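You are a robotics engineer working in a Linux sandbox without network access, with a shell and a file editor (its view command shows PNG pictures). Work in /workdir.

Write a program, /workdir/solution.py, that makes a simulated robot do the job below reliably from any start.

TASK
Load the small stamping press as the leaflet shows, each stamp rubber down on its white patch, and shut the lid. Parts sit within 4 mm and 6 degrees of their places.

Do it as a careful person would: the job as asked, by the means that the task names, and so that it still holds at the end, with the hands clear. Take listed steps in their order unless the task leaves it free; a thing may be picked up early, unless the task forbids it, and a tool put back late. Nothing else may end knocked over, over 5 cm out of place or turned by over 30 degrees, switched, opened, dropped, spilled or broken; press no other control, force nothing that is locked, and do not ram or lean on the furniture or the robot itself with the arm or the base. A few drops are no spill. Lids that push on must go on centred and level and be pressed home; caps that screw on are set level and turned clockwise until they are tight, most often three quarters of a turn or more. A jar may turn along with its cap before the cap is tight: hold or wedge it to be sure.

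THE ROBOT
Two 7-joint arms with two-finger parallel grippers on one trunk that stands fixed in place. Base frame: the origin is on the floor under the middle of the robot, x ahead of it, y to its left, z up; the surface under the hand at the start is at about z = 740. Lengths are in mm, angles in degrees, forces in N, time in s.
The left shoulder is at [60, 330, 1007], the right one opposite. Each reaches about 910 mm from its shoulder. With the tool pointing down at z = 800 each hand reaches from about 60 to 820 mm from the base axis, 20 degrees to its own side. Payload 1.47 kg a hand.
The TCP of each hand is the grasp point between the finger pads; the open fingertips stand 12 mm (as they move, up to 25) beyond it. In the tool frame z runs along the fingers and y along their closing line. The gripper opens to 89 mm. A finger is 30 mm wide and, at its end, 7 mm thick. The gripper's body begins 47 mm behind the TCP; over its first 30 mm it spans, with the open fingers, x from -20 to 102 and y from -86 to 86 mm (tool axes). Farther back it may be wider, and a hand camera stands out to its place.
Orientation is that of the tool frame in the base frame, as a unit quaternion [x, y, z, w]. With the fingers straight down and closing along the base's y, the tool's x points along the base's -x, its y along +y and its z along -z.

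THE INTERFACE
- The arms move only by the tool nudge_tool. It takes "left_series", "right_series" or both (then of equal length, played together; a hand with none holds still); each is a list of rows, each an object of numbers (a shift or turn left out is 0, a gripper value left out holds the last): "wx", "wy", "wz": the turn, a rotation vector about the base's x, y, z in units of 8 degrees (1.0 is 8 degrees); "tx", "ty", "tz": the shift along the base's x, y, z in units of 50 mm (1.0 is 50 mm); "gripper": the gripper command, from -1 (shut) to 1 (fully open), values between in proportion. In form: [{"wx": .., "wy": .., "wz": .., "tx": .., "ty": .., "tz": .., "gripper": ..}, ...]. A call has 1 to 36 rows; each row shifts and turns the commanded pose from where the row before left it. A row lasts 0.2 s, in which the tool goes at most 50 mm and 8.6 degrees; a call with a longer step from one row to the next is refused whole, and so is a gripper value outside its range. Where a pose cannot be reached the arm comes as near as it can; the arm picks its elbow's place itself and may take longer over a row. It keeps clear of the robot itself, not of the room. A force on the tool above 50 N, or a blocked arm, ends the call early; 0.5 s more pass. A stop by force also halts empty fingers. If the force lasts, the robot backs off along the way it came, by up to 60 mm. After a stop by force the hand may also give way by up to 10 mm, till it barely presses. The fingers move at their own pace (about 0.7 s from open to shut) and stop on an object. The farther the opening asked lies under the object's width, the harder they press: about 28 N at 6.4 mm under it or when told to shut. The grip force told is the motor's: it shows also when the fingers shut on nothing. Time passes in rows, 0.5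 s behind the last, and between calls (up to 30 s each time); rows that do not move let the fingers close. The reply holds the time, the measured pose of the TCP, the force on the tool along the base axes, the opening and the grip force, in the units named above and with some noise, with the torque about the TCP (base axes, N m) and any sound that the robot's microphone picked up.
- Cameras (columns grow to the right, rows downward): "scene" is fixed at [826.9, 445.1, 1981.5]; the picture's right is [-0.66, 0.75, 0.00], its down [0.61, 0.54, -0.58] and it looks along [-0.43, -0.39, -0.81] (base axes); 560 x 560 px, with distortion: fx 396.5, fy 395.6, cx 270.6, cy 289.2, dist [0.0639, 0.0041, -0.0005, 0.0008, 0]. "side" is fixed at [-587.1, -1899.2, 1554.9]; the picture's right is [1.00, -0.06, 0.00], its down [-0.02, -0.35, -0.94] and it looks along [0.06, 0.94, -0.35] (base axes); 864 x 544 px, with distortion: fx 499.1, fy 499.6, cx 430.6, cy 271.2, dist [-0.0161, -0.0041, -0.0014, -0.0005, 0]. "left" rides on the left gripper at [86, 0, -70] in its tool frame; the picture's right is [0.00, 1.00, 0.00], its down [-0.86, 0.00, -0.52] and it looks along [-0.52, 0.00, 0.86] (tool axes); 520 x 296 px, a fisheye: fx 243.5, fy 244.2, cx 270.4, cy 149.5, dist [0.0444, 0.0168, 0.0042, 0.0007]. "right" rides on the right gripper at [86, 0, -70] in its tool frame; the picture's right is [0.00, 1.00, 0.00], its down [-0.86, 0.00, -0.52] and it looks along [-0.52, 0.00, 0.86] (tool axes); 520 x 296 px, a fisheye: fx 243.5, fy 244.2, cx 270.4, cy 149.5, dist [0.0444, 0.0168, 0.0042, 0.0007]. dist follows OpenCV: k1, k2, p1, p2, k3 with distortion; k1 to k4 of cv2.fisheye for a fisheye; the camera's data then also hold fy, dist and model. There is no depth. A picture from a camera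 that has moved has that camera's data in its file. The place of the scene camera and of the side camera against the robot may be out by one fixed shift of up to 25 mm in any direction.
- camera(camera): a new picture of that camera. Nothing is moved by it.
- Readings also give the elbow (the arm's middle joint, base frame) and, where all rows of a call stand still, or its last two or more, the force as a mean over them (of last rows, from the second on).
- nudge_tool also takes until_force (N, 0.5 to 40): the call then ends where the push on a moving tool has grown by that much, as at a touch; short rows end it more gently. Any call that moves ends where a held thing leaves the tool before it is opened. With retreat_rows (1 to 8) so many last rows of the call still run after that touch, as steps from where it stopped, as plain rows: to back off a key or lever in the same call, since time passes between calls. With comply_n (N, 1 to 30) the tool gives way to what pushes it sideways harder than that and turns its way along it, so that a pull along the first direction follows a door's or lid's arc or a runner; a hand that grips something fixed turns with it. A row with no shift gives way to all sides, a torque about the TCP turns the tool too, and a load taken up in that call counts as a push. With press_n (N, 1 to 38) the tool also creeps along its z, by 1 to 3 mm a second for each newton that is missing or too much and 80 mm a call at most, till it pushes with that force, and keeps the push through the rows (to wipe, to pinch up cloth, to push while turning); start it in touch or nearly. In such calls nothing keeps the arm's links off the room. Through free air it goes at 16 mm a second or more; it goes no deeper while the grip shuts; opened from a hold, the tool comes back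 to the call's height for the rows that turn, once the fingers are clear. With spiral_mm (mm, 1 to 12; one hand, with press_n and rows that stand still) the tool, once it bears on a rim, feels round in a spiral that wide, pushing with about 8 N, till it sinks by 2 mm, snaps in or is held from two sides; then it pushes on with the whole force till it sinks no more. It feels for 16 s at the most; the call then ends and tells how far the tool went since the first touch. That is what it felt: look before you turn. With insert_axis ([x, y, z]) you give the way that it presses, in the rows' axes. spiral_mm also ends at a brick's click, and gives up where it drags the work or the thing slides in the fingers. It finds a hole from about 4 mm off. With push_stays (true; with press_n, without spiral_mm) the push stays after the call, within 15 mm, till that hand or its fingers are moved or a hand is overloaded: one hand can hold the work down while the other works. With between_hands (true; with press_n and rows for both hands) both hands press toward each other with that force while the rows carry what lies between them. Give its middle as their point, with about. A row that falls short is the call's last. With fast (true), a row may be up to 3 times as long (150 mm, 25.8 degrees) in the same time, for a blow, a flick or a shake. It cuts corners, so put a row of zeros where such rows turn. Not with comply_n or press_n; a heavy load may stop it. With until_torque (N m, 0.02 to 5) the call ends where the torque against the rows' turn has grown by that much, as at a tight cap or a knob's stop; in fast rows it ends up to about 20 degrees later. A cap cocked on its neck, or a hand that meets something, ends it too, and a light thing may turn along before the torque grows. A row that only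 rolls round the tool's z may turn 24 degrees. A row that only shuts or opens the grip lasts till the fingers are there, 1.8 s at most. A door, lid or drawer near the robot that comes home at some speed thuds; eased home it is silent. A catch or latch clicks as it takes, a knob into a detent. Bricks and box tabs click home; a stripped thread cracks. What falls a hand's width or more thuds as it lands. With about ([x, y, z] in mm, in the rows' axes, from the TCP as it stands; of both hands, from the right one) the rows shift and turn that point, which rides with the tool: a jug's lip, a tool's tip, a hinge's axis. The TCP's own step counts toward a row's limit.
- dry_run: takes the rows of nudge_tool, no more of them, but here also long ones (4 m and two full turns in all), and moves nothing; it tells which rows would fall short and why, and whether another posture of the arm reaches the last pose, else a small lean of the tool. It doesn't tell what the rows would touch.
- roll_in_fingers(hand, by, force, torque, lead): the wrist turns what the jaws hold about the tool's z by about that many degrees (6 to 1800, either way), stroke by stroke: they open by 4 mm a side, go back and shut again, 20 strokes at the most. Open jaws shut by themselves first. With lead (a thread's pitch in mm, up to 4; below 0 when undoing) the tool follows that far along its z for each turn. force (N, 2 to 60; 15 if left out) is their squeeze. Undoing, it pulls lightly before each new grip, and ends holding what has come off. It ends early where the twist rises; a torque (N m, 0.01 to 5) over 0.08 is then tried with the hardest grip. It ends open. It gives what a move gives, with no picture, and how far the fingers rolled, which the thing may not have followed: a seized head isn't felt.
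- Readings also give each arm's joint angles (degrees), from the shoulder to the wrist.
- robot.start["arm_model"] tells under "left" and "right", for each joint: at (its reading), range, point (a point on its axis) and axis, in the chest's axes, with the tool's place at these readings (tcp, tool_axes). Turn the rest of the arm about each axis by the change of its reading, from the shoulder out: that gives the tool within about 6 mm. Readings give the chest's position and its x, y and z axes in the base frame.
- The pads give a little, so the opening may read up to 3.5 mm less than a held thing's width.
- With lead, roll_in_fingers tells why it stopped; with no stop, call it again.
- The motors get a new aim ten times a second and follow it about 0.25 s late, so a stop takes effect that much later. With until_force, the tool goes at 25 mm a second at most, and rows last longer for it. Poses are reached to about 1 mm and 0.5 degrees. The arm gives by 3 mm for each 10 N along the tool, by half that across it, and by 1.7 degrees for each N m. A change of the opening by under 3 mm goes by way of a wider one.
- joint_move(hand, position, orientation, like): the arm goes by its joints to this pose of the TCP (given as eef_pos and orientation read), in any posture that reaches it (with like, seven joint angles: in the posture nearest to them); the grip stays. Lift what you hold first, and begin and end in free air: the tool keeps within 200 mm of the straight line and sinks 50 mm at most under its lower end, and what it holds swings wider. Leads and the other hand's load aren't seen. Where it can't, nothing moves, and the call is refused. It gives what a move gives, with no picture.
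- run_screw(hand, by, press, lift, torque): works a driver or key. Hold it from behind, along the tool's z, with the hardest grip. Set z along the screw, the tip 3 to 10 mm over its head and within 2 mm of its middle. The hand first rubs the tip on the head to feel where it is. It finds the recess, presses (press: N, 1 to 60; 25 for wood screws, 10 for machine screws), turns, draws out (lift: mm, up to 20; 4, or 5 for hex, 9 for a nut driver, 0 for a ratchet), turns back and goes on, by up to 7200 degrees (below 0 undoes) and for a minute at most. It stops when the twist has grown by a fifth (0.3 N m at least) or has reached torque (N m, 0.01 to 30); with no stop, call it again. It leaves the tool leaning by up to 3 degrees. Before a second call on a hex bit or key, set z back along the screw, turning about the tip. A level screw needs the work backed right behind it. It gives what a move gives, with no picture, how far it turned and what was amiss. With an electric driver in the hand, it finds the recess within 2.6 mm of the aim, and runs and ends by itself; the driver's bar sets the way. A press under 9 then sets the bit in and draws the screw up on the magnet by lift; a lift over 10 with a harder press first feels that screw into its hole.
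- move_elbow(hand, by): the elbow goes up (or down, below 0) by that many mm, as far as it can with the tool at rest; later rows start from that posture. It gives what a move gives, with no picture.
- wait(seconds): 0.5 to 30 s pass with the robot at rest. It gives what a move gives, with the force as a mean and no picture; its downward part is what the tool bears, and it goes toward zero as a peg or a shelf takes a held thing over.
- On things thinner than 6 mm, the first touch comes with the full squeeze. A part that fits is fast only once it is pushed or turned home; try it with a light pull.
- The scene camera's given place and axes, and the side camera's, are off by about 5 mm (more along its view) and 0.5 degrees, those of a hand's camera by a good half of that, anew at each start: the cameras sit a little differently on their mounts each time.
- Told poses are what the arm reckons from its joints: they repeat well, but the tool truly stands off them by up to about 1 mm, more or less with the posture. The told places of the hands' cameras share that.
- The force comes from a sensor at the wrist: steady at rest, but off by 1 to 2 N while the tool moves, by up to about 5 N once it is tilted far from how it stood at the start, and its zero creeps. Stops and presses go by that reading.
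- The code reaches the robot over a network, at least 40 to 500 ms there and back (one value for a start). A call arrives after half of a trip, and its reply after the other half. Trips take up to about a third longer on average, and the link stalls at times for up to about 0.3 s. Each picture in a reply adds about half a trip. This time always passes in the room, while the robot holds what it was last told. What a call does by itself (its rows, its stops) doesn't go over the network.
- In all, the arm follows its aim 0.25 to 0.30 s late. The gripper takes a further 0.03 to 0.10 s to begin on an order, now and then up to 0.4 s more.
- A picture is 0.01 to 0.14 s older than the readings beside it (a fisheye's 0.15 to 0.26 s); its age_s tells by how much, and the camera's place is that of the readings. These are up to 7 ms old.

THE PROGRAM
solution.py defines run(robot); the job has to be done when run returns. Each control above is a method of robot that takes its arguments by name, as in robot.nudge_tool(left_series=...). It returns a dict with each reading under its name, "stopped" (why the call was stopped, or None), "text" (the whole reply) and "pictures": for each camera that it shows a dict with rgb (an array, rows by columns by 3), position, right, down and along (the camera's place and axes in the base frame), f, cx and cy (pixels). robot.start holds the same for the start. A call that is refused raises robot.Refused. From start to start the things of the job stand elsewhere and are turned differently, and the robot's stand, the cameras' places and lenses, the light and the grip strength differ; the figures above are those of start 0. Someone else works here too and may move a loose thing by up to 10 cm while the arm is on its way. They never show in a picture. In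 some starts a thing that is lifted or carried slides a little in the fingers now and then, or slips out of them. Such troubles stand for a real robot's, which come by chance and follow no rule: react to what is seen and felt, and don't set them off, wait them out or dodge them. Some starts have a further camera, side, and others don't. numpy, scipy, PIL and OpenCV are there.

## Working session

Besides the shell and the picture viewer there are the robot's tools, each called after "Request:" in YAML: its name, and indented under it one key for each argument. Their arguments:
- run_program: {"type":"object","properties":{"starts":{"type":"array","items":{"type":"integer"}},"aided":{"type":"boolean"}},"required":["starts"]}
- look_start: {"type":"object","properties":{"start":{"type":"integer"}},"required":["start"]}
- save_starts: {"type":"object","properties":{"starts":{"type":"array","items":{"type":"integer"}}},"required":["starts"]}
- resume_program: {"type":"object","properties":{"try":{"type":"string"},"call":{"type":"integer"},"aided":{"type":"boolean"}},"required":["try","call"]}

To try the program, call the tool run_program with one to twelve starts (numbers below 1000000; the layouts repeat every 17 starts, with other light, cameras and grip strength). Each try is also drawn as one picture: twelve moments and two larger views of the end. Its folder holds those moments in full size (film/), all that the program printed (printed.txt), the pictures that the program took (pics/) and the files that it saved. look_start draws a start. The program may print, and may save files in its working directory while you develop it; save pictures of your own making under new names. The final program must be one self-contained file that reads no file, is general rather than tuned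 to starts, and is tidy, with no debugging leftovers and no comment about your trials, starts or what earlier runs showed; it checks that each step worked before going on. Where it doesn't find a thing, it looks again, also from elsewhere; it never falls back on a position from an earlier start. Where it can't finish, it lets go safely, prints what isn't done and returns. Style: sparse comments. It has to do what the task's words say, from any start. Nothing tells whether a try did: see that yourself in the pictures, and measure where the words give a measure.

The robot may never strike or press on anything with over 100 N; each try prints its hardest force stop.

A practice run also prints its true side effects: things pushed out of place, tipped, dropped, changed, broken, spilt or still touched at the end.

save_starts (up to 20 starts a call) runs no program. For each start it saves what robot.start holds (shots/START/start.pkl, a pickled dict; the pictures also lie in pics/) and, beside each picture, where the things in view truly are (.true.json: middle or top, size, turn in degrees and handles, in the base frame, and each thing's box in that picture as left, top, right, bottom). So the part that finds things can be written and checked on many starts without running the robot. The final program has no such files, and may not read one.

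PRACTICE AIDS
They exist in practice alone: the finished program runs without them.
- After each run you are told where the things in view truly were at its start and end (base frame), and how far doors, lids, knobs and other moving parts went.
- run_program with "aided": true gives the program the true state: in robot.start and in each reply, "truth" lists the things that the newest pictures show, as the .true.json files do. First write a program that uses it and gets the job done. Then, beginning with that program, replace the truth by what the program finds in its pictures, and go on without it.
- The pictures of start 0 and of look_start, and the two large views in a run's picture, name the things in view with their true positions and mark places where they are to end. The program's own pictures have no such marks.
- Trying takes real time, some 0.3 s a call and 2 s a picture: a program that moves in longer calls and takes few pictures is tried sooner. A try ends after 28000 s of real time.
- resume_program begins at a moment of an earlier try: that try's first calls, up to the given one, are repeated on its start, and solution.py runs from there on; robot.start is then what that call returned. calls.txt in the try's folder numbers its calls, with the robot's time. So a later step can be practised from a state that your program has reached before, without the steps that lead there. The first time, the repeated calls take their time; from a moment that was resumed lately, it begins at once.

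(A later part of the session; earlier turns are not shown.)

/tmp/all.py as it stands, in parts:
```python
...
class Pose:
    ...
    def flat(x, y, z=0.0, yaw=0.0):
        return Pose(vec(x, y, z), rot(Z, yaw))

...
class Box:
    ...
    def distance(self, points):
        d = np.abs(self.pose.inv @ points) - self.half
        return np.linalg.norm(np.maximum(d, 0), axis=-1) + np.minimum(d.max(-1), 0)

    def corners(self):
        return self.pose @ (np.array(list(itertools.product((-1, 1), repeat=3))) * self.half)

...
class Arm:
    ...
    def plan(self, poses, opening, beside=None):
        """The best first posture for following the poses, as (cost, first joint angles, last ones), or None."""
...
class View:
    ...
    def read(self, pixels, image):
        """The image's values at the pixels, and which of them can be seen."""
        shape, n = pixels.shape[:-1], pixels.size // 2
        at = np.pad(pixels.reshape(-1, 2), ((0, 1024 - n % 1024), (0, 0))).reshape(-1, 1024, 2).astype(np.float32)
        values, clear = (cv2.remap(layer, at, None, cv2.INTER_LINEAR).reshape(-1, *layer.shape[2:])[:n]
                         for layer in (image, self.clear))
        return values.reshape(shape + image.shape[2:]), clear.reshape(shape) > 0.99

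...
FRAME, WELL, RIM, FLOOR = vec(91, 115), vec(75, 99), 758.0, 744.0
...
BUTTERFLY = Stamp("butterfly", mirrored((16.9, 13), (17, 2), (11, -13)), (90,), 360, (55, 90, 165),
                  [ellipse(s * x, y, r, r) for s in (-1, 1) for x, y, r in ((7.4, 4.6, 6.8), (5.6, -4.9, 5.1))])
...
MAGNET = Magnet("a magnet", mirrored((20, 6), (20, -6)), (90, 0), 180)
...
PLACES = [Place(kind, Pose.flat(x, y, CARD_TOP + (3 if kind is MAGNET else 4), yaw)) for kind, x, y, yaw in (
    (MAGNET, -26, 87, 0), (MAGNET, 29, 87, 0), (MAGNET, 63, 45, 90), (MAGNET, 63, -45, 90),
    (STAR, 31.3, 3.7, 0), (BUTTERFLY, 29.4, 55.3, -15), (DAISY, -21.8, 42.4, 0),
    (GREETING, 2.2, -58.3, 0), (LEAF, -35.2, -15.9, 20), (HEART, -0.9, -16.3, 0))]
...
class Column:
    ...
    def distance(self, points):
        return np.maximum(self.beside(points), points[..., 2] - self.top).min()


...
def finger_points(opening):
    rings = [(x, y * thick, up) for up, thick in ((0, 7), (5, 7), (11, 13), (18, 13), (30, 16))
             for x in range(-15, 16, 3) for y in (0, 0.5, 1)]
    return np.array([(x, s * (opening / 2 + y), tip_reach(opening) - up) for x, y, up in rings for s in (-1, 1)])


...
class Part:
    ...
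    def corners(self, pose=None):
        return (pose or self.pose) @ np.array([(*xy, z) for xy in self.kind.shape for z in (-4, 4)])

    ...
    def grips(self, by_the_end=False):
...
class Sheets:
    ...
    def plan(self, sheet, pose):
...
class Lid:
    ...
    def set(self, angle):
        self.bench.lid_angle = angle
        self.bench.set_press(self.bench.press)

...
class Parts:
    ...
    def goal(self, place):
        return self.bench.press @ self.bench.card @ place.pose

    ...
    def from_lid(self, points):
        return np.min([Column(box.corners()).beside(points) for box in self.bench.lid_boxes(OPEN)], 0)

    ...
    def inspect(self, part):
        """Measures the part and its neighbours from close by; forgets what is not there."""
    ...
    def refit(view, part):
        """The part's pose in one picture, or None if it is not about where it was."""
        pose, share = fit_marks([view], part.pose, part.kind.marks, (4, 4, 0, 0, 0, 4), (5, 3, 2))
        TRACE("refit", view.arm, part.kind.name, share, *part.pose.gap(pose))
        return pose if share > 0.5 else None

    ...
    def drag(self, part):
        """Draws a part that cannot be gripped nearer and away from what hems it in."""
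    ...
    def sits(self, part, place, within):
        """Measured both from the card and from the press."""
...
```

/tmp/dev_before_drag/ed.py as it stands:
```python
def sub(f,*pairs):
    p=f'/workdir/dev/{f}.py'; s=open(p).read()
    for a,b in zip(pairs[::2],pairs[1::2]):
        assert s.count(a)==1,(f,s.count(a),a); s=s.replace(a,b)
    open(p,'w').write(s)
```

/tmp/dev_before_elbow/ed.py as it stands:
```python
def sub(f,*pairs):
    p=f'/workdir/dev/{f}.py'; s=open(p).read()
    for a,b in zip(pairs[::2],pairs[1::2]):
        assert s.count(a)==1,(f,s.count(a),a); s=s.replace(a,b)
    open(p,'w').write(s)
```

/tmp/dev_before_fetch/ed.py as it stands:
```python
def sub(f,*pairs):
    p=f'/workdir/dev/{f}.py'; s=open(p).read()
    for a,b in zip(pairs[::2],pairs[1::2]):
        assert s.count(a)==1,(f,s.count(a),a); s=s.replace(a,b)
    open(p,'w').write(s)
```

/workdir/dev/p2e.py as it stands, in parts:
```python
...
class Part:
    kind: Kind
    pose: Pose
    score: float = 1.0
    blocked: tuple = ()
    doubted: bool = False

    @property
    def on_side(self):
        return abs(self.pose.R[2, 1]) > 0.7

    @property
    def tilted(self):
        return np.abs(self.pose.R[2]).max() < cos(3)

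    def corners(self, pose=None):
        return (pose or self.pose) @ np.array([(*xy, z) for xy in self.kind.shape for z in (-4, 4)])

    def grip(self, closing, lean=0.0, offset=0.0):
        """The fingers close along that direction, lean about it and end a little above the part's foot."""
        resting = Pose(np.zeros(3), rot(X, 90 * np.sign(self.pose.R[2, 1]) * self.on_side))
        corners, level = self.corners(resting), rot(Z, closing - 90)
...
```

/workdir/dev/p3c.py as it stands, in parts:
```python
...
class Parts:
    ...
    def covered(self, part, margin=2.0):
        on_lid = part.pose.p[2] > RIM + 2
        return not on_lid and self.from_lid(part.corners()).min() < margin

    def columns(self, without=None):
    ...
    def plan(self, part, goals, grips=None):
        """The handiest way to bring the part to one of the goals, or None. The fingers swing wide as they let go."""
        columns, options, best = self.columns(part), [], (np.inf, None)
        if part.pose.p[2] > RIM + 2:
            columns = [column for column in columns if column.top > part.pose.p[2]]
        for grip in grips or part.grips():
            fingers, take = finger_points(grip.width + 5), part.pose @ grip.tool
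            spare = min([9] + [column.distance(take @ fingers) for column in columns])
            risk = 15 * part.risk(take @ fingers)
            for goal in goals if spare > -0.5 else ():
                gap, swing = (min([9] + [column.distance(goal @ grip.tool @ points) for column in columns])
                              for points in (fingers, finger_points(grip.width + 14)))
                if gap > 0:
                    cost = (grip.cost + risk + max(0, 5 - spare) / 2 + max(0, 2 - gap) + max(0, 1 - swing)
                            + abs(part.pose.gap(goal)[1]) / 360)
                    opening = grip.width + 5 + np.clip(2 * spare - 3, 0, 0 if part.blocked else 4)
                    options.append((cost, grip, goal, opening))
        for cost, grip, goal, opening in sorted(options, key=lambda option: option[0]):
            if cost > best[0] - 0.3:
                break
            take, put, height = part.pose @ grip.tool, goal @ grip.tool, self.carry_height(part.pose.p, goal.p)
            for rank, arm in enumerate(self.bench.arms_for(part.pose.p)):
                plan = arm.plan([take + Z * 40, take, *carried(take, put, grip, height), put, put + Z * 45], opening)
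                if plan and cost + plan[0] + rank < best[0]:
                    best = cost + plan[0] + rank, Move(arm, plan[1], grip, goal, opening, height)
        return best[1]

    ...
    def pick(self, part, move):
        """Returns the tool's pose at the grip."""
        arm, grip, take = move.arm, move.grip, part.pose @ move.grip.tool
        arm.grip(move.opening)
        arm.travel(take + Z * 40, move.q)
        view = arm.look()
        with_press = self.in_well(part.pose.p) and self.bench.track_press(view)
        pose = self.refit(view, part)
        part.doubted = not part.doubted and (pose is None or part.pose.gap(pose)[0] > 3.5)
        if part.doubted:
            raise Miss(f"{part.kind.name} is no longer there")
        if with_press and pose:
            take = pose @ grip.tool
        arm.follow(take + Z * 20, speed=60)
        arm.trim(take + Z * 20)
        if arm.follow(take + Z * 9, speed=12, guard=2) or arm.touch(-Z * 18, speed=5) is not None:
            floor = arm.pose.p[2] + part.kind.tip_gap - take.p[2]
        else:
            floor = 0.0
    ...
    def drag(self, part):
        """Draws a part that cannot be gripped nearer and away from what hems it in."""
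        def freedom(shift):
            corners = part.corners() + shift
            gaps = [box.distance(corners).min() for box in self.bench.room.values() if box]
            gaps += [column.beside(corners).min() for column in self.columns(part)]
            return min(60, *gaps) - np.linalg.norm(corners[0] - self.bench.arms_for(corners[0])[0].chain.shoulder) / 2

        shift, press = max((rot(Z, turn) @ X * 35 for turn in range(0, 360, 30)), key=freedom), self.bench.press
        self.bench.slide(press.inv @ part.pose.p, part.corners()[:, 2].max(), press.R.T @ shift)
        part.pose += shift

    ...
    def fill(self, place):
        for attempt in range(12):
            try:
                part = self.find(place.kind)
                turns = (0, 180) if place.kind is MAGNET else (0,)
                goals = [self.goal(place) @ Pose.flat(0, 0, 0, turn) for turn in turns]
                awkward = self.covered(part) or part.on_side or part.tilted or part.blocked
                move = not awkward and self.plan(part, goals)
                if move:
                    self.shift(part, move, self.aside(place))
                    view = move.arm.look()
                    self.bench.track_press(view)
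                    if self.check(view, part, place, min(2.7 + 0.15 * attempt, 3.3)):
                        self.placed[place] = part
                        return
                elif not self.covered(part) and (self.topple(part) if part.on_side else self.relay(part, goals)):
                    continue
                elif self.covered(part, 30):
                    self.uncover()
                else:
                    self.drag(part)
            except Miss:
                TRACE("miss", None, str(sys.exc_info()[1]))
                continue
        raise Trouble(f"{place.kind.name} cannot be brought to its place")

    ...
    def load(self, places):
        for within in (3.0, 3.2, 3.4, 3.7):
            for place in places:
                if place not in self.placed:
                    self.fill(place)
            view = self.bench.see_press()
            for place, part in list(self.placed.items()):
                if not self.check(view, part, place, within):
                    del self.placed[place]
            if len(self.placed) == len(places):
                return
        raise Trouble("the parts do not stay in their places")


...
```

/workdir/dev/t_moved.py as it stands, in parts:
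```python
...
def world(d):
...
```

```bash
cd /workdir && cat dev/p3.py dev/p3b.py
```

```text
# ---------------------------------------------------------------- the bench and the press

def camera_pose(eye, yaw, pitch):
    """The tool pose whose camera stands at the eye and looks down, toward yaw; pitch turns it further down."""
    R = rot(Z, yaw) @ rot(Y, pitch) @ DOWN
    return Pose(np.asarray(eye, float) - R @ CAMERA_AT, R)


def outward(arm, point, lean):
    """A turn that leans a hand over the point back toward its shoulder."""
    return rot(rot(Z, heading(point - arm.chain.shoulder)) @ Y, -lean)


def overlooks(arm, point, turn, height):
    away = heading(point - arm.chain.shoulder)
    eye = np.r_[point[:2], RIM + height] - rot(Z, away + turn) @ X * 0.3 * height
    return [camera_pose(eye + Z * rise - rot(Z, away) @ X * back, away + turn, 10)
            for rise in (0, 55) for back in (0, 40, 80, 120, 160)]


class Bench:
    """The two arms and what is known of the things around them."""

    def __init__(self, robot):
        state, self.room = dict(robot.start), {}
        self.left, self.right = (Arm(robot, side, state, self.room) for side in ("left", "right"))
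        self.left.other, self.right.other = self.right, self.left
        self.press, self.card, self.lid_angle = None, None, OPEN
        self.overview, self.placed = [], {}

    def arms_for(self, point):
        """The free arms, the handier one first."""
        return sorted((arm for arm in (self.left, self.right) if not arm.busy),
                      key=lambda arm: np.linalg.norm(point - arm.chain.shoulder) + 150 * arm.parked)

    def survey(self):
        views = [self.left.look(), self.right.look()]
        for view in views:
            view.arm.gain = measure_cast(view)
        self.room.update(wall=find_wall(views), leaflet=find_leaflet(views))
        self.room["holder"] = Box(Pose.flat(500, -400, 820), (400, 300, 80))
        try:
            self.left.park()
        except Trouble:
            self.right.park()
        for x, y, yaw in ((600, -170, -90), (600, -370, -90), (600, -600, 90), (580, 150, 90), (560, 400, -90)):
            arm = self.left if y > 0 else self.right
            if arm.reach(*(camera_pose((x - back, y, 1110 - y / 20), yaw, 12) for back in (0, 40, 80))):
                self.overview.append(arm.look())
        views += self.overview
        self.room["leaflet"] = find_leaflet(views)
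        if self.room["leaflet"] is None:
            raise Trouble("the leaflet is not to be seen")
        self.set_press(find_press(views))
        self.calibrate(self.left)
        self.calibrate(self.right)
        self.room["tray"] = find_tray([view for view in views if view.arm is self.left])

    def set_press(self, pose):
        if pose is None:
            raise Trouble("the press is not to be seen")
        before, self.press = self.press, Pose.flat(*pose.p[:2], 0, pose.yaw)
        for part in self.placed.values():
            part.pose = self.press @ before.inv @ part.pose
        self.room["press"] = Box(self.press @ Pose.flat(5, 0, 745), (97, 116, 20))
        self.room["lid"] = self.lid_boxes(self.lid_angle)[0]

    def lid_frame(self, angle):
        return self.press @ Pose(HINGE, rot(Y, angle))

    def lid_boxes(self, angle):
        """The lid's plate and its tab."""
        frame = self.lid_frame(angle)
        return Box(frame @ Pose.flat(-93, 0, 2), (94, 115, 2.5)), Box(frame @ Pose.flat(*TAB), TAB_HALF)

    def calibrate(self, arm):
        """Finds how the hand's camera sits from pictures of the press taken all round."""
        for _ in range(3):
            views = [arm.look() for turn, height in ((55, 200), (140, 270), (220, 200), (305, 270))
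                     if arm.reach(*overlooks(arm, self.press.p, turn, height))]
            pose, arm.mount = find_press(views), np.zeros(6)
            if pose is not None and len(views) > 2:
                pose, share = fit_marks(views, Pose.flat(*pose.p[:2], 0, pose.yaw), press_marks,
                                        (20, 20, 0, 0, 0, 5), (12, 8, 4, 2, 2), calibrate=True)
                self.set_press(pose)
                if share > 0.8:
                    return
        raise Trouble(f"the {arm.side} camera gets no steady view of the press")

    def print_marks(self, view, card, reach):
        """The stamps that are in their places and the white patches that are still free."""
        found = []
        for place in PLACES:
            part = self.placed.get(place)
            if place.kind is not MAGNET:
                where = (self.press @ self.card).inv @ part.pose if part else place.pose
                marks = place.kind.marks if part else place.kind.patch_marks
                found += [(where @ points, *rest) for points, *rest in marks(view, card @ where, reach)]
        return found

    def all_marks(self, view, press, reach):
        inside = self.print_marks(view, press @ self.card, reach) if self.card else []
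        return press_marks(view, press, reach) + [(self.card @ points, *rest) for points, *rest in inside]

    def track_press(self, view):
        """Updates the press's pose and the camera's height from one picture; tells whether it could."""
        for fresh, marks in itertools.product((False, True), (self.all_marks, press_marks)):
            pose = find_press([view]) if fresh else self.press
            if pose is not None:
                pose, share = fit_marks([view], Pose.flat(*pose.p[:2], 0, pose.yaw), marks,
                                        (10, 10, 1.5, 0, 0, 4), (10, 6, 3, 2) if fresh else (6, 3, 2))
                TRACE("track", view.arm, fresh, share, *self.press.gap(pose))
                if share > (0.7 if fresh else 0.45 + 0.05 * self.press.gap(pose)[0]):
                    view.told += -Z * pose.p[2]
                    self.set_press(pose)
                    return True
        return False

    def look_over(self, point, turn, height):
        for arm in self.arms_for(point):
            if arm.reach(*overlooks(arm, point, turn, height)):
                return arm.look()
        return None

    def press_views(self):
        for turn, height in ((180, 220), (100, 200), (260, 240), (140, 340), (20, 300)):
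            view = self.look_over(self.press.p, turn, height)
            if view is not None and self.track_press(view):
                yield view

    def see_press(self):
        for view in self.press_views():
            return view
        raise Trouble("the press is not to be seen")

    def see_card(self):
        """Measures the card in the press by its white patches."""
        self.card = None
        for view in self.press_views():
            for shift in sorted(itertools.product(range(-20, 61, 10), repeat=2), key=np.linalg.norm):
                pose, share = fit_marks([view], self.press @ (CORNERED + vec(*shift, 0)), self.print_marks,
                                        (10, 10, 0, 0, 0, 6), (10, 6, 3, 2))
                if share > 0.7:
                    self.card = self.press.inv @ pose
                    return self.card
        raise Trouble("the card's print is not to be seen in the press")

    def rest_finger(self, point, height, opening=0):
        """Sets the fingertips down on a point in the press frame. Returns the arm and the height that it felt."""
        point = self.press @ vec(*point[:2], height)
        for sideways, lean, arm, turn in itertools.product((0, 90), (0, 20, 35, 50), self.arms_for(point), (180, 0)):
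            R = outward(arm, point, lean) @ rot(Z, heading(point - arm.chain.shoulder) + turn + sideways) @ DOWN
            tool = Pose(point - R @ lowest_corner(R, opening), R)
            plan = arm.plan([tool + Z * 40, tool], opening)
            if plan and plan[0] < 3:
                arm.grip(opening)
                arm.travel(tool + Z * 40, plan[1])
                if not arm.follow(tool + Z * 12, speed=20, guard=2):
                    arm.touch(-Z * 18, speed=5)
                return arm, height + arm.pose.p[2] - tool.p[2]
        raise Trouble("the fingertips find no way there")

    def feel(self, point, height):
        arm, felt = self.rest_finger(point, height)
        arm.follow(arm.aim + Z * 40)
        TRACE("feel", arm, point, felt - height)
        return felt - height

    def slide(self, point, height, shift, turn=0.0, opening=0):
        """Draws what lies there along under the fingertips."""
        arm, _ = self.rest_finger(point, height, opening)
        tip, R = lowest_corner(arm.aim.R, opening), rot(Z, turn) @ arm.aim.R
        arm.wipe(Pose(arm.aim @ tip + self.press.R @ shift - R @ tip, R), 4.5)
        TRACE("slide", arm, shift, arm.force)
        arm.follow(arm.aim + Z * 40)


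# ---------------------------------------------------------------- the sheets

ENTRY, ROLL = vec(20, 14, 0), 6.0


class Sheets:
    def __init__(self, bench):
        self.bench, self.arm, self.room = bench, bench.right, bench.room
        self.standing, self.holder = [PAD, GRID, CARD], Pose.flat(600, -320, SLOT, 90)
        for sheet in self.standing:
            if self.spot([view for view in bench.overview if view.arm is self.arm], sheet):
                break

    def load(self, sheet):
        """A sheet that slips and is not back in its holder is looked for on the press."""
        pose = self.see(sheet)
        if pose is None:
            raise Trouble(f"{sheet.name} is not to be seen in its holder")
        for attempt in range(4):
            box = self.room.pop(sheet)
            try:
                self.lay(sheet, *self.take(sheet, pose))
                break
            except Miss:
                TRACE("miss", self.arm, str(sys.exc_info()[1]))
                if attempt == 3:
                    raise
            self.room[sheet] = box
            pose = self.see(sheet)
            if pose is None:
                del self.room[sheet]
                break
        self.standing.remove(sheet)
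        if sheet is CARD:
            self.corner_card()
        else:
            self.seat(sheet)

    def spot(self, views, sheet):
        """One sheet tells where the holder and the other sheets stand."""
        pose = find_sheet(views, sheet, views[1].camera().p) if len(views) > 2 else None
        if pose is not None:
            front = pose.R[:, 2] * np.sign(pose.R[1, 2])
            self.holder = Pose.flat(*(pose.p - front * sheet.slot)[:2], SLOT, heading(front))
            self.room["holder"] = Box(self.holder + Z * 10, (58, 108, 17))
            for other in self.standing:
                middle = self.holder @ Pose.flat(other.slot, 0, other.half[0])
                self.room[other] = Box(middle, np.add(other.half[::-1], 2))
        return pose

    def see(self, sheet):
        """Looks at the sheet's upper edge from the front, from above and from behind."""
        asides = [(0, 250), (80, 230), (-80, 230), (160, 250), (-160, 250), (0, 210)]
        aside, height = 0, 190
        for _ in range(10):
            top, front = self.holder @ vec(sheet.slot + aside, 0, 2 * sheet.half[0]), self.holder.R[:, 0]
            views = [self.arm.look() for ahead in (0.55, 0.0, -0.45)
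                     if self.arm.reach(*(camera_pose(top + (front * ahead + Z) * (height - back / 4) - X * back,
                                                     heading(-front * sense), 20 - 36 * ahead * sense)
                                         for sense in (1, -1) for back in (0, 40, 80, 120)))]
            pose = self.spot(views, sheet)
            if pose is not None and np.linalg.norm((pose.p - top)[:2]) < 25:
                return pose
            if pose is None and not asides:
                break
            aside, height = asides.pop(0) if pose is None else (0, 190)
        return None

    def leaning(self, sheet, turn, angle, offset, roll=0.0):
        """The sheet with its lowest corner that far from a corner of the well, raised by the angle about its foot."""
        corner = Pose(np.r_[-WELL, sheet.rest] + offset, rot(X, roll) @ rot(Y, -angle))
        return self.bench.press @ Pose.flat(0, 0, 0, turn) @ corner @ Pose.flat(*sheet.half)

    def ladder(self, sheet, turn, lean, grip, offset):
        """Tool poses that let the sheet's upper edge down on the lower one of the opened fingers."""
        first = self.leaning(sheet, turn, lean, offset)
        up, across = first.R[:, 0], first.R[:, 2]
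        above = (sheet.rest + 2 if sheet is CARD else RIM + 2 if turn else LID_TOP + 1) + 7 * cos(lean) + 8 * sin(lean)
        last = np.degrees(np.arcsin((above - sheet.rest) / (2 * sheet.half[0])))
        poses = []
        for share in np.linspace(0, 1, 6):
            angle = lean - 10 + share * (last - lean + 10)
            edge = self.leaning(sheet, turn, angle, offset) @ (sheet.half * vec(1, 0, -1))
            poses.append(Pose(edge + up * (tip_reach(50) - 24 + 16 * share) + across * 25, (first @ grip).R))
        away = poses[-1] + unit(up * (1, 1, 0)) * 16
        return poses + [away, away + Z * 40]

    def plan(self, sheet, pose):
        options = []
        rise = max([2 * other.half[0] for other in self.standing if other is not sheet] + [45]) + 20
        for sense in (1, -1):
            grip = Pose(X * (sheet.half[0] + tip_reach(0) - 26), np.c_[sense * Y, -sense * Z, -X])
            take = [pose @ grip + Z * 45, pose @ grip, pose @ grip + Z * rise]
            taking = self.arm.plan(take, 24)
            for turn, lean in itertools.product((0,) if sheet is CARD else (0, 180), (50, 60, 70, 78)):
                lay = [self.leaning(sheet, turn, lean, ENTRY + Z * 60, ROLL) @ grip,
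                       self.leaning(sheet, turn, lean, 0) @ grip]
                laying = taking and self.arm.plan(lay + self.ladder(sheet, turn, lean, grip, 0), 50)
                if laying:
                    cost = taking[0] + laying[0] + turn / 60 + (lean - 50) / 10
                    options.append((cost, grip, take, taking[1], turn, lean, laying[1]))
        if not options:
            raise Trouble(f"{sheet.name} cannot be brought to the press")
        return min(options, key=lambda option: option[0])[1:]

    def take(self, sheet, pose):
        """Draws the sheet out of its holder and brings it over the press."""
        arm = self.arm
        grip, (above, on, out), take_q, turn, lean, lay_q = self.plan(sheet, pose)
        arm.grip(24)
        arm.travel(above, take_q)
        arm.trim(above)
        stop = arm.follow(on, speed=25, guard=3)
        if not stop:
            arm.trim(on)
            arm.grip(0)
        TRACE("pinch", arm, stop)
        if stop or arm.opening < sheet.half[2] or arm.follow(on + Z * 30, speed=25, guard=10):
            arm.grip(24)
            arm.follow(above + Z * 20, speed=25)
            raise Miss(f"the fingers got no hold of {sheet.name}")
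        arm.follow(out, speed=100)
        arm.loaded = arm.opening > sheet.half[2]
        TRACE("out", arm)
        if arm.loaded:
            load = [np.r_[grip.inv @ (vec(x, y, 0) * sheet.half), 10]
                    for x in np.linspace(-1, 1, 5) for y in np.linspace(-1, 1, 7)]
            arm.travel(self.leaning(sheet, turn, lean, ENTRY + Z * 60, ROLL) @ grip, lay_q, load)
            self.bench.track_press(arm.look())
            TRACE("hover", arm)
        self.hold_check(sheet)
        return grip, turn, lean

    def hold_check(self, sheet):
        if self.arm.opening <= sheet.half[2]:
            self.arm.loaded = False
            self.arm.let_go()
            raise Miss(f"{sheet.name} slipped from the fingers")

    def lay(self, sheet, grip, turn, lean):
        """Feels for the well's side, floor and end with the sheet's foot, then lets it down.
        A thin sheet may give way in the fingers unfelt; the picture's measures hold then."""
        def tool(shift=0.0, roll=0.0):
            return self.leaning(sheet, turn, lean, offset + Z * shift, roll) @ grip

        arm, well = self.arm, self.bench.press.R @ rot(Z, turn)
        offset = ENTRY + Z * (RIM - 7 - sheet.rest)
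        arm.follow(tool(28, ROLL), speed=60)
        arm.trim(tool(28, ROLL))
        self.hold_check(sheet)
        calm = arm.force
        if arm.follow(tool(0, ROLL), speed=8, guard=2):
            grip += X * (arm.pose.p[2] - tool(-offset[2], ROLL).p[2]) / sin(lean)
            TRACE("slid", arm, grip.p)
            arm.follow(tool(0, ROLL), speed=10)
        self.hold_check(sheet)
        side = arm.touch(well @ -Y * 2 * ENTRY[1], speed=3, force=1.5)
        TRACE("side", arm, side)
        offset[1] -= 0 if side is None else side - 1.2
        arm.follow(tool(), speed=8, guard=4)
        for _ in range(3):
            pushed = (arm.force - calm) @ well[:, 1]
            TRACE("pushed", arm, pushed)
            if abs(pushed) > 1:
                offset[1] += 0.7 * np.sign(pushed)
                arm.follow(tool(), speed=10)
        depth = arm.touch(-Z * (offset[2] + 10), speed=4, force=3)
        self.hold_check(sheet)
        TRACE("floor", arm, depth and depth - offset[2])
        offset[2] -= (offset[2] if depth is None else depth) - 1.5
        arm.follow(tool(), speed=10)
        run = arm.touch(well @ -X * 23, speed=3, force=1.5)
        offset -= (23 if run is None else run - 0.5, 0, 1)
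        arm.follow(tool(), speed=10)
        arm.grip(50)
        arm.loaded = False
        *rungs, away, up = self.ladder(sheet, turn, lean, grip, offset * (0, 1, 0))
        if not arm.follow(*rungs, speed=25, guard=4):
            arm.touch(well @ -X * (2 + 2 * sheet.half[2]), speed=3, force=1.5)
            TRACE("ladder", arm, run)
            arm.follow(away, up, speed=25, guard=4)
        TRACE("ladder", arm)
        arm.let_go()

    def square_up(self, sheet):
        """Draws a sheet that lies on the rim over the well. Tells whether it saw one."""
        views = [self.bench.look_over(self.bench.press.p, turn, 250) for turn in (180, 100, 260)]
        pose = find_fallen([view for view in views if view], sheet, self.bench.press)
        TRACE("fallen", self.arm, pose and (pose.p, pose.yaw, pose.R[2]))
        if pose is not None:
            point = pose.p * (0.5, 0.5, 1)
            self.bench.slide(point, point[2] + sheet.half[2], (pose.inv @ point - point) * (1, 1, 0), -pose.yaw, 50)
        return pose is not None

    def seat(self, sheet):
        top = sheet.rest + 2 * sheet.half[2]
        for _ in range(8):
            view = self.bench.see_press()
            dark, seen = view.sample(self.bench.press @ plane((0, 0), WELL - 15, 4, top), 1 - lit_grey(view))
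            proud = self.bench.feel(vec(0, 0), top)
            if proud < -2.5 or (sheet is GRID and dark[seen].mean() > 0.5):
                raise Trouble(f"{sheet.name} is not in the well")
            if proud < 2.5:
                return
            if proud < 0.7 * (RIM - sheet.rest) or not self.square_up(sheet):
                high = max((X, -X, Y, -Y), key=lambda side: self.bench.feel(side[:2] * (WELL - 25), top))
                self.bench.slide(high[:2] * (WELL - 25), top, -20 * high)
        raise Trouble(f"{sheet.name} does not lie flat in the well")

    def corner_card(self, within=1.2):
        """A card on the rim is first drawn to the middle, and one that lies askew is straightened on one wall."""
        for attempt in range(8):
            card = self.bench.see_card()
            distance, turn = card.gap(CORNERED)
            TRACE("card", self.arm, card.p, card.yaw)
            if distance < within + 0.2 * attempt and abs(turn) < 1 + 0.1 * attempt:
                return
            on_rim = not self.bench.placed and (np.abs(Box(card, CARD.half).corners()[:, :2]) > WELL + 2.5).any()
            shift = -card.p if on_rim else np.minimum(CORNERED.p - card.p, -0.3) * (1, abs(turn) < 2.5, 0)
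            beyond = 4 if on_rim else 6 + min(abs(turn), 8)
            self.bench.slide(card.p, CARD_TOP, shift + unit(shift) * beyond, turn, 50)
        raise Trouble("the card does not stay in the corner")


# ---------------------------------------------------------------- the lid

class Lid:
    """A corner of each finger pinches the ends of the tab, which turns between them."""

    def __init__(self, bench):
        self.bench, self.arm, self.side, self.lean = bench, None, 1, 45

    def tool(self, angle):
        share = np.clip((120 - angle) / (120 - RAISED), 0, 1)
        lean, ahead = 45 + share * (self.lean - 45), self.bench.press.R @ X * self.side
        x, z = cos(lean) * ahead + sin(lean) * Z, sin(lean) * ahead - cos(lean) * Z
        pinch = self.bench.lid_frame(angle) @ (TAB - 2.5 * X)
        return Pose(pinch + 11.5 * x - (tip_reach(48) - 3.5) * z, np.c_[x, np.cross(z, x), z])

    def arc(self, start, end):
        return [self.tool(angle) for angle in np.linspace(start, end, int(abs(end - start) / 5) + 2)[1:]]

    def angle_in(self, view):
        """Open, shut or None, by where the tab shows."""
        for angle in (0.0, OPEN):
            values, seen = view.sample(self.bench.lid_frame(angle) @ (TAB + plane((0, 0), (2, 18), 2, 0)), teal(view))
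            TRACE("tab", view.arm, angle, float(seen.mean()), float((values * seen).mean()))
            if (values * seen).mean() > 0.4:
                return angle
        return None

    def see(self):
        for view in self.bench.press_views():
            angle = self.angle_in(view)
            if angle is not None:
                self.set(angle)
                return angle
        raise Trouble("the lid's tab is not to be seen")

    def set(self, angle):
        self.bench.lid_angle = angle
        self.bench.set_press(self.bench.press)

    def take(self, end, leans=(45,), hindrance=lambda arm, q: 0):
        """Takes hold of the tab in the way that suits a swing to that angle best."""
        start, options = self.bench.lid_angle, []
        for arm, self.side, self.lean in itertools.product((self.bench.left, self.bench.right), (1, -1), leans):
            if self.side < 0 or self.lean > 0:
                plan = arm.plan([self.tool(start) + Z * 50, self.tool(start)] + self.arc(start, end)[::-4][::-1], 62)
                if plan:
                    options.append((plan[0] + hindrance(arm, plan[2]), plan[1], arm, self.side, self.lean))
        if not options:
            raise Trouble("the lid is out of reach")
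        _, q, self.arm, self.side, self.lean = min(options, key=lambda option: option[0])
        self.arm.grip(62)
        self.arm.travel(self.tool(start) + Z * 50, q)
        self.bench.track_press(self.arm.look())
        self.arm.follow(self.tool(start) + Z * 25, speed=60)
        self.arm.trim(self.tool(start) + Z * 25)
        self.arm.follow(self.tool(start), speed=10, guard=3)
        TRACE("tab", self.arm, self.side, self.lean, self.arm.pose.p - self.tool(start).p)
        if np.linalg.norm(self.arm.pose.p - self.tool(start).p) > 3 or self.arm.grip(45) < 46.2:
            self.release()
            raise Miss("the fingers got no hold of the lid's tab")

    def swing(self, end):
        """Slows down near either end."""
        start = self.bench.lid_angle
        first, last = np.clip((start, end), 6, OPEN - 6)
        stop = (self.arm.follow(*self.arc(start, first), speed=20, guard=10)
                or self.arm.follow(*self.arc(first, last), speed=60))
        for guard in () if stop else (3, 5, 8):
            self.arm.follow(self.tool(end + 2 * np.sign(end - last)), speed=5, guard=guard)
            if self.arm.pose.p[2] < self.tool(end).p[2] + 1 or end == RAISED:
                break
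        TRACE("swing", self.arm, end, stop, self.arm.pose.p - self.tool(end).p)
        self.set(end)
        if stop or self.arm.opening < 46.2:
            self.release()
            raise Miss("the lid did not follow")

    def release(self):
        self.arm.grip(62)
        self.arm.follow(self.arm.aim + Z * 60, speed=60)
        self.arm.busy = False

    def turn_to(self, end):
        for _ in range(4):
            if self.see() == end:
                return
            with suppress(Miss):
                self.take(end)
                self.swing(end)
                self.release()
        if self.see() != end:
            raise Trouble("the lid does not turn")

    @contextmanager
    def raised(self, point):
        """Holds the lid up so that the other hand can work around the point."""
        def hindrance(arm, q):
            other = arm.other
            tools = [Pose(np.r_[point[:2], 790], outward(other, point, lean) @ rot(Z, turn) @ DOWN)
                     for lean in (0, 20) for turn in range(0, 360, 90)]
            return sum(other.plan([tool, tool + Z * 60], 89, arm.body(q) + (0, 0, 0, 30)) is None for tool in tools)

        self.turn_to(OPEN)
        self.take(RAISED, (45, 15, -25), hindrance)
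        self.swing(RAISED)
        self.arm.busy = True
        try:
            yield
        finally:
            self.arm.other.let_go()
            self.arm.other.park()
            with suppress(Miss):
                self.swing(OPEN)
                self.release()
            self.turn_to(OPEN)
```

```bash
cd /workdir && ls runs | tail -5 && ls runs/058* | head -20 && cat runs/05[78]*/*/trace.txt 2>/dev/null | grep ' sits ' | python3 -c "
import sys,re,numpy as np
d=[]
for l in sys.stdin:
    m=re.search(r'sits (.*?) (-?[\d.]+) (-?[\d.]+) (-?[\d.]+) (-?[\d.]+)',l)
    if m: d.append((m.group(1),float(m.group(2)),float(m.group(3))))
a=np.array([x[1] for x in d]); t=np.array([x[2] for x in d])
print(len(a), np.percentile(a,[50,75,90,95,99]), (a>2.2).sum(), (a>2.4).sum(), (a>2.7).sum(), (a>3).sum())
print(np.percentile(t,[50,75,90,95,99]), (t>3.3).sum(), (t>3.6).sum(), (t>4).sum())
for n in set(x[0] for x in d):
    b=np.array([x[1] for x in d if x[0]==n]); print(n,len(b),np.percentile(b,[50,90,100]))
"
```

```text
058_start232
058_start233
058_start234
058_start235
058_start236
runs/058_start225:
calls.txt
film
film.png
log.pkl
pics
printed.txt
solution.py
trace.txt

runs/058_start226:
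calls.txt
film
film.png
log.pkl
pics
printed.txt
solution.py
trace.txt
Traceback (most recent call last):
  File "<string>", line 8, in <module>
    print(len(a), np.percentile(a,[50,75,90,95,99]), (a>2.2).sum(), (a>2.4).sum(), (a>2.7).sum(), (a>3).sum())
                  ~~~~~~~~~~~~~^^^^^^^^^^^^^^^^^^^^
IndexError: index -1 is out of bounds for axis 0 with size 0
```

```bash
cd /workdir && grep ' sits ' runs/058_start235/trace.txt | cut -c1-200 | tail -30; cat > /tmp/s.py <<'E'
import sys,re,numpy as np,glob
d=[]
for f in glob.glob('/workdir/runs/05[678]_*/trace.txt'):
  for l in open(f):
    m=re.search(r' sits (\D*?) (-?[\d.]+) (-?[\d.]+) (-?[\d.]+) (-?[\d.]+)',l)
    if m: d.append((m.group(1),float(m.group(2)),float(m.group(3))))
a=np.array([x[1] for x in d]); t=np.array([x[2] for x in d])
print(len(a), np.percentile(a,[50,75,90,95,99]), (a>2.2).sum(), (a>2.4).sum(), (a>2.7).sum(), (a>3).sum())
print(np.percentile(t,[50,75,90,95,99]), (t>3.3).sum(), (t>3.6).sum(), (t>4).sum())
for n in set(x[0] for x in d):
    b=np.array([x[1] for x in d if x[0]==n]); print(n,len(b),np.percentile(b,[50,90,100]))
E
python3 /tmp/s.py
```

```text
614 sits a magnet 0.94 0.28 0.00 -0.48 
660 sits a magnet 0.94 0.20 0.00 -0.34 
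704 sits a magnet 1.1 0.21 0.00 -0.74  |teal m [ 46.   28.4 753. ] y90 t0
1056 sits a magnet 1.6 0.48 0.00 -0.48 
1061 sits a magnet 0.85 0.22 0.00 0.13 
1061 sits a magnet 0.94 0.40 0.00 0.55 
1061 sits a magnet 1.1 0.21 0.00 -0.24 
1061 sits a magnet 0.69 0.55 0.00 0.00 
1111 sits the star stamp 0.98 0.05 0.00 0 
1158 sits the butterfly stamp 1.8 0.04 0.00 0  |teal m [ 13.7  72.  753. ] y0 t0
1211 sits the daisy stamp 1.8 8.1 0.00 0  |lilac  [-17. -17. 750.] y0 t0
1217 sits the daisy stamp 1.2 8.0 1.1 0 
1260 sits the daisy stamp 1.2 0.43 0.00 0 
1318 sits the greeting stamp 1.1 0.05 0.00 0 
1373 sits the leaf stamp 1.4 1.2 0.00 0 
1420 sits the heart stamp 1.2 0.61 0.00 0 
1425 sits a magnet 1.0 0.15 -0.00 0.25 
1425 sits a magnet 2.9 0.05 -0.00 -1.7 
1425 sits a magnet 1.3 0.24 -0.00 -0.04 
1425 sits a magnet 1.1 0.32 -0.00 0.09 
1425 sits the star stamp 0.91 0.04 0.00 0 
1425 sits the butterfly stamp 2.0 0.06 0.00 0 
1425 sits the daisy stamp 1.1 0.60 0.00 0 
1425 sits the greeting stamp 1.1 0.22 0.00 0 
1425 sits the leaf stamp 1.5 0.88 0.00 0 
1425 sits the heart stamp 1.2 0.27 0.00 0 
640 [1.1   1.6   2.2   2.705 3.561] 60 44 32 20
[0.32   0.5225 0.82   0.981  1.522 ] 2 2 2
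the heart stamp 50 [1.1  1.62 2.5 ]
the leaf stamp 50 [0.975 1.31  1.6  ]
the butterfly stamp 50 [1.2 2.4 2.8]
the greeting stamp 50 [1.3 1.9 2.2]
the daisy stamp 52 [1.1 1.6 2.2]
a magnet 337 [1.2  2.64 4.7 ]
the star stamp 51 [1.1 1.9 2.3]
```

```bash
cd /workdir && cat > /tmp/s2.py <<'E'
import sys,re,numpy as np,glob
for f in sorted(glob.glob('/workdir/runs/05[678]_*/trace.txt')):
  out=[]
  for l in open(f):
    m=re.search(r'^(\d+) sits (\D*?) (-?[\d.]+) (-?[\d.]+) (-?[\d.]+) (-?[\d.]+)',l)
    if m and 'magnet' in m.group(2): out.append((int(m.group(1)),float(m.group(3))))
  s='';last=0
  for t,d in out:
      s+=(' | ' if t-last>15 else ' ')+f'{d:.1f}'; last=t
  end=[l for l in open(f) if l.startswith('END')]
  print(f.split('/')[-2],s, '  TRUE', ' '.join(re.findall(r'te[\d.]+',end[0])) if end else '')
E
python3 /tmp/s2.py
```

```text
056_start310  | 0.5   TRUE te2.4 te1.7 te1.9 te0.5
057_start104  | 2.3 | 1.9 | 1.6 | 2.3 2.9 1.3 1.8 0.9 | 3.0 1.3 1.7 0.8   TRUE te2.5 te0.3 te1.4 te1.5
057_start217  | 1.6 | 1.9 | 1.6 | 0.6 0.5 2.8 0.4 1.1 | 0.7 3.0 3.5 1.0 1.6 | 0.9 1.0 0.9 1.7 0.8   TRUE te1.4 te1.4 te1.2 te1.8
057_start218  | 1.5 | 1.7 | 1.2 | 0.6 1.2 0.4 0.6 0.8 | 1.4 0.3 0.6 0.9   TRUE te1.2 te0.5 te1.0 te0.9
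057_start219  | 2.3 | 2.2 | 1.1 | 1.5 2.1 0.8 2.0 0.9 | 1.1 1.3 1.2 0.6   TRUE te0.8 te1.7 te1.9 te0.6
057_start220  | 1.1 | 0.7 | 1.1 | 1.2 1.3 1.2 0.9 1.8 | 0.7 0.8 0.7 1.6   TRUE te0.5 te0.7 te0.4 te0.9
057_start221  | 1.4 | 1.0 | 1.5 | 1.1 2.3 0.1 0.8 0.5 | 3.1 2.7 1.1 1.6 1.7   TRUE te3.4 te1.4 te1.6 te0.6
057_start222  | 0.8 | 1.1 | 0.7 | 1.1 1.3 0.9 1.0 0.8 | 1.1 0.8 0.9 0.8   TRUE te1.9 te1.8 te0.7 te0.7
057_start223  | 1.5 | 1.4 | 1.5 | 2.6 3.0 3.6 1.8 1.1 0.8 | 1.3 2.1 0.8 1.0 1.1 | 3.2 4.0 1.5 3.0 3.3 0.8 | 1.0 | 1.7 1.6 1.3 1.3 2.1   TRUE te1.5 te1.4 te2.0 te1.5
057_start224  | 1.8 | 1.4 | 1.4 | 1.2 2.4 1.1 1.7 0.8 | 1.7 3.2 4.1 1.5 0.7 | 0.9 1.4 1.9 1.3 2.0   TRUE te1.8 te1.5 te1.0 te1.0
057_start310  | 0.8 | 1.5 | 1.3 | 0.8 0.6 0.5 0.4 0.6 | 0.5 0.4 0.6 0.3   TRUE te1.2 te1.1 te1.0 te0.9
057_start311  | 1.5 | 2.3 | 3.3 3.1 | 1.6 | 3.2 2.0 2.3 2.0 1.9 1.8 | 2.6 1.2 1.9 0.9   TRUE te2.0 te1.4 te2.2 te1.2
057_start95  | 1.1 | 1.4 | 2.2 | 1.8 0.4 3.3 4.1 1.3 0.9 | 1.5 0.5 1.7 0.7 1.2 | 0.4 1.8 0.5 1.0   TRUE te0.9 te0.6 te1.4 te1.2
058_start225  | 1.5 | 1.8 | 0.7 | 0.8 0.6 0.4 0.4 0.9 | 0.6 0.7 0.2 0.9   TRUE te0.3 te0.9 te1.1 te0.7
058_start226  | 2.6 | 0.6 | 1.7 | 1.2 2.9 2.3 2.9 0.5 | 2.8 2.5 3.3 3.7 1.4 | 1.9 2.5 1.8 1.5 2.2   TRUE te3.1 te2.1 te2.9 te0.4
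058_start227  | 1.4 | 2.5 | 2.4 | 1.5 1.2 1.1 0.6 1.1 | 1.1 0.7 0.3 1.4   TRUE te1.2 te1.8 te1.3 te1.7
058_start228  | 1.5 | 2.1 | 1.8 | 1.3 1.6 1.4 0.5 2.1 | 1.2 1.8 0.6 1.4   TRUE te2.2 te2.8 te0.4 te1.2
058_start229  | 1.3 | 2.1 | 2.7 | 1.0 0.3 1.1 1.0 1.6 | 0.3 1.1 1.0 1.5   TRUE te1.2 te1.6 te0.6 te1.4
058_start230  | 1.0 | 0.5 | 1.4 | 0.6 1.2 1.2 0.9 0.5 | 1.5 1.6 1.1 0.5   TRUE te0.4 te0.4 te1.3 te1.2
058_start231  | 0.9 | 1.1 | 1.2 | 1.5 0.6 1.5 1.1 0.9 | 0.9 2.2 1.7 1.2   TRUE te0.9 te2.5 te2.4 te1.5
058_start232  | 0.7 | 2.4 | 3.0 1.2 | 0.9 0.5 0.7 1.4 0.7 | 0.5 1.0 1.5 1.3   TRUE te0.4 te1.6 te2.1 te0.6
058_start233  | 1.5 | 0.9 | 1.1 | 0.8 0.7 0.3 1.1 1.0 | 0.3 0.3 0.9 0.9   TRUE te0.8 te0.7 te0.8 te0.6
058_start234  | 1.3 | 1.7 | 0.9 | 0.8 0.9 0.9 1.8 0.8 | 0.8 0.8 2.0 0.7   TRUE te1.8 te2.0 te1.9 te0.9
058_start235  | 0.9 | 0.9 | 1.1 | 1.6 0.8 0.9 1.1 0.7 | 1.0 2.9 1.3 1.1   TRUE te1.0 te4.1 te1.7 te1.9
058_start236  | 3.2 1.8 | 4.7 3.2 | 2.1 | 1.4 | 2.5 3.3 3.7 0.9 1.3 1.5 | 2.7 1.7 1.9 1.3 0.8   TRUE te1.5 te0.8 te1.0 te1.0
```

```bash
cd /workdir && cp -r dev /tmp/dev_before_fix2 && cat > /tmp/e.py <<'E'
exec(open('/workdir/dev/ed.py').read())
sub('p3c',
'''        if part.pose.p[2] > RIM + 2:
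            columns = [column for column in columns if column.top > part.pose.p[2]]
        for grip in grips or part.grips():
            fingers, take = finger_points(grip.width + 5), part.pose @ grip.tool
            spare = min([9] + [column.distance(take @ fingers) for column in columns])
''',
'''        around = [column for column in columns if not part.on_lid or column.top > part.pose.p[2] + 4]
        for grip in grips or part.grips():
            fingers, take = finger_points(grip.width + 5), part.pose @ grip.tool
            spare = min([9] + [column.distance(take @ fingers) for column in around])
''',
'''        on_lid = part.pose.p[2] > RIM + 2
        return not on_lid and self.from_lid(part.corners()).min() < margin
''',
'''        return not part.on_lid and self.from_lid(part.corners()).min() < margin
''',
'''        """Draws a part that cannot be gripped nearer and away from what hems it in."""
''',
'''        """Draws a magnet that cannot be gripped nearer and away from what hems it in."""
''',
'''                else:
                    self.drag(part)
''',
'''                elif part.kind is MAGNET:
                    self.drag(part)
''',
'''        pose = self.refit(view, part)
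        part.pose = pose or part.pose
        return (pose and self.sits(part, place, within)) or (self.inspect(part) and self.sits(part, place, within))
''',
'''        """Looks from close by unless the one picture leaves room to spare."""
        pose = self.refit(view, part)
        part.pose = pose or part.pose
        if pose and self.sits(part, place, within - 0.6):
            return True
        return self.inspect(part) and self.sits(part, place, within)
''',
'(3.0, 3.2, 3.4, 3.7)','(2.8, 3.1, 3.4, 3.7)')
sub('p2e',
'''    @property
    def tilted(self):
''',
'''    @property
    def on_lid(self):
        return self.pose.p[2] > RIM + 2

    @property
    def tilted(self):
''')
E
python3 /tmp/e.py && sh mk.sh dev/x3.py && grep -n "^RIM\|RIM *=\|, RIM," dev/p*.py | head; cat dev/t_moved.py | head -40; cat runs/058_start236/trace.txt | cut -c1-220 | sed -n '/butterfly/,$p' | grep -n "lost\|miss\|inspect\|slide" | tail -20
```

```text
dev/p2.py:124:FRAME, WELL, RIM, FLOOR = vec(91, 115), vec(75, 99), 758.0, 744.0
dev/p2.py:275:            found.append((score[row, column], press @ Pose.flat(*middle[:2], RIM, yaw)))
exec(open('/workdir/dev/h.py').read())
import multiprocessing as mp
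cv2.setNumThreads(1)
class Done(Exception): pass
def world(d):
    st=pickle.load(open('/workdir/shots/0/start.pkl','rb')); st.pop('pictures',None)
    b=Bench(types.SimpleNamespace(start=st)); D=pickle.load(open(d+'/log.pkl','rb')); log=D['log']
    V=[]
    for e in log[:7]: V.append(View(e['pic'],getattr(b,e['side']),Pose(*e['tool']),e['opening']))
    e=[e for e in log if e['card']][0]
    for a in (b.left,b.right): a.mount,a.gain=[x for x in log[:30] if x['side']==a.side][-1]['extra']
    b.overview=V[2:7]; b.room.update(wall=find_wall(V[:2]),leaflet=find_leaflet(V))
    b.room['tray']=find_tray([v for v in V if v.arm is b.left])
    T={}
    for v in log[:7]:
        for t in v['truth'] or []: T[(t['name'],tuple(t['centre']))]=t
    h=[t for t in T.values() if 'holder' in t['name']][0]
    b.room['holder']=Box(Pose.flat(*h['centre'][:2],SLOT+10,h['yaw']),(58,108,17))
    b.set_press(Pose(*e['press'])); b.card=CORNERED
    return b,Parts(b,None),list(T.values())
def job(d):
    b,P,T=world(d); rng=np.random.default_rng(1); out=[]
    def stop(*a,**k): raise Done
    P.shift=stop
    bd=[t for t in T if 'stamp board' in t['name']][0]; board=Box(Pose.flat(*bd['centre'],bd['yaw']),(105,125,40))
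    parts=[p for p in P.known if p.score>0.7]
    for n in range(int(sys.argv[1])):
        mags=[p for p in parts if p.kind is MAGNET]
        part=mags[rng.integers(len(mags))] if n%3 else parts[rng.integers(len(parts))]
        old=part.pose; new=old+rot(Z,rng.uniform(0,360))@X*rng.uniform(40,100)
        new=Pose(np.r_[new.p[:2],752 if board.distance(new.p)<0 else 744],new.R)
        c=part.corners(new)
        if any(col.beside(c).min()<2 for col in P.columns(part)) or b.in_well(new.p) if hasattr(b,'in_well') else any(col.beside(c).min()<2 for col in P.columns(part)) or P.in_well(new.p): continue
        if any(b.room[k].distance(c).min()<3 for k in ('leaflet','wall','holder')) or new.p[0]>960: continue
        part.pose=new; place=[pl for pl in PLACES if pl.kind is part.kind][0]
        goals=[P.goal(place)@Pose.flat(0,0,0,t) for t in ((0,180) if part.kind is MAGNET else (0,))]
        r='direct' if P.plan(part,goals) else None
        if not r:
            try: r='FAIL' if not P.relay(part,goals) else '?'
            except Done: r='relay'
1:952 inspect the butterfly stamp [694.5 196.8 752.4] -90 [-0.  0.  1.] 1.0  l o33.6
6:972 lost stopped in row 14 (left hand): the held thing left  l o0.0 |butter [185.1 -12.9 766. ] y85 t178
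7:975 miss the butterfly stamp slipped from the fingers 
8:981 inspect the butterfly stamp [601.8  19.7 765.9] -13 [-0.  0.  1.] 1.0  l o0.0
9:999 slide [34.7  4.9  0. ] [-1.  -2.3  4.7]  l o0.0 |butter [193.3 -13.7 775. ] y92 t92
10:1006 inspect the butterfly stamp None  l o0.0
11:1015 inspect the butterfly stamp None  l o0.0
12:1026 inspect the butterfly stamp None  l o0.0
38:1186 inspect the greeting stamp None  l o88.8
39:1195 inspect the greeting stamp [628.3 146.7 752.3] -90 [-0. -0.  1.] 0.99  l o88.8
```

```bash
cd /workdir && cat > /tmp/t236.py <<'E'
import sys
src=open('/workdir/dev/t_moved.py').read().split('def job')[0]
exec(src)
b,P,T=world('/workdir/runs/058_start236')
part=[p for p in P.known if p.kind is BUTTERFLY][0]
place=[pl for pl in PLACES if pl.kind is BUTTERFLY][0]
rng=np.random.default_rng(0)
print(b.press.p,b.press.yaw)
part.pose=Pose.flat(601.8,19.7,765.9,-13)
m=P.plan(part,[P.goal(place)]); print(m and (m.arm.side,m.grip.cost,m.opening,m.height))
n=0
for i in range(30):
    x=rng.uniform(115,265); y=rng.uniform(-95,95)
    part.pose=b.press@Pose.flat(x,y,759.5+(x-96)*0.035+4+rng.normal(0,0.7),rng.uniform(0,360))
    m=P.plan(part,[P.goal(place)]); n+=bool(m)
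    if not m: print('none',x,y,part.pose.p,part.pose.yaw,part.on_lid)
print(n)
E
python3 /tmp/t236.py
```

```text
[ 562.15 -161.9     0.  ] 82.08159549387467
('left', 0.0, np.int64(35), 783)
30
```

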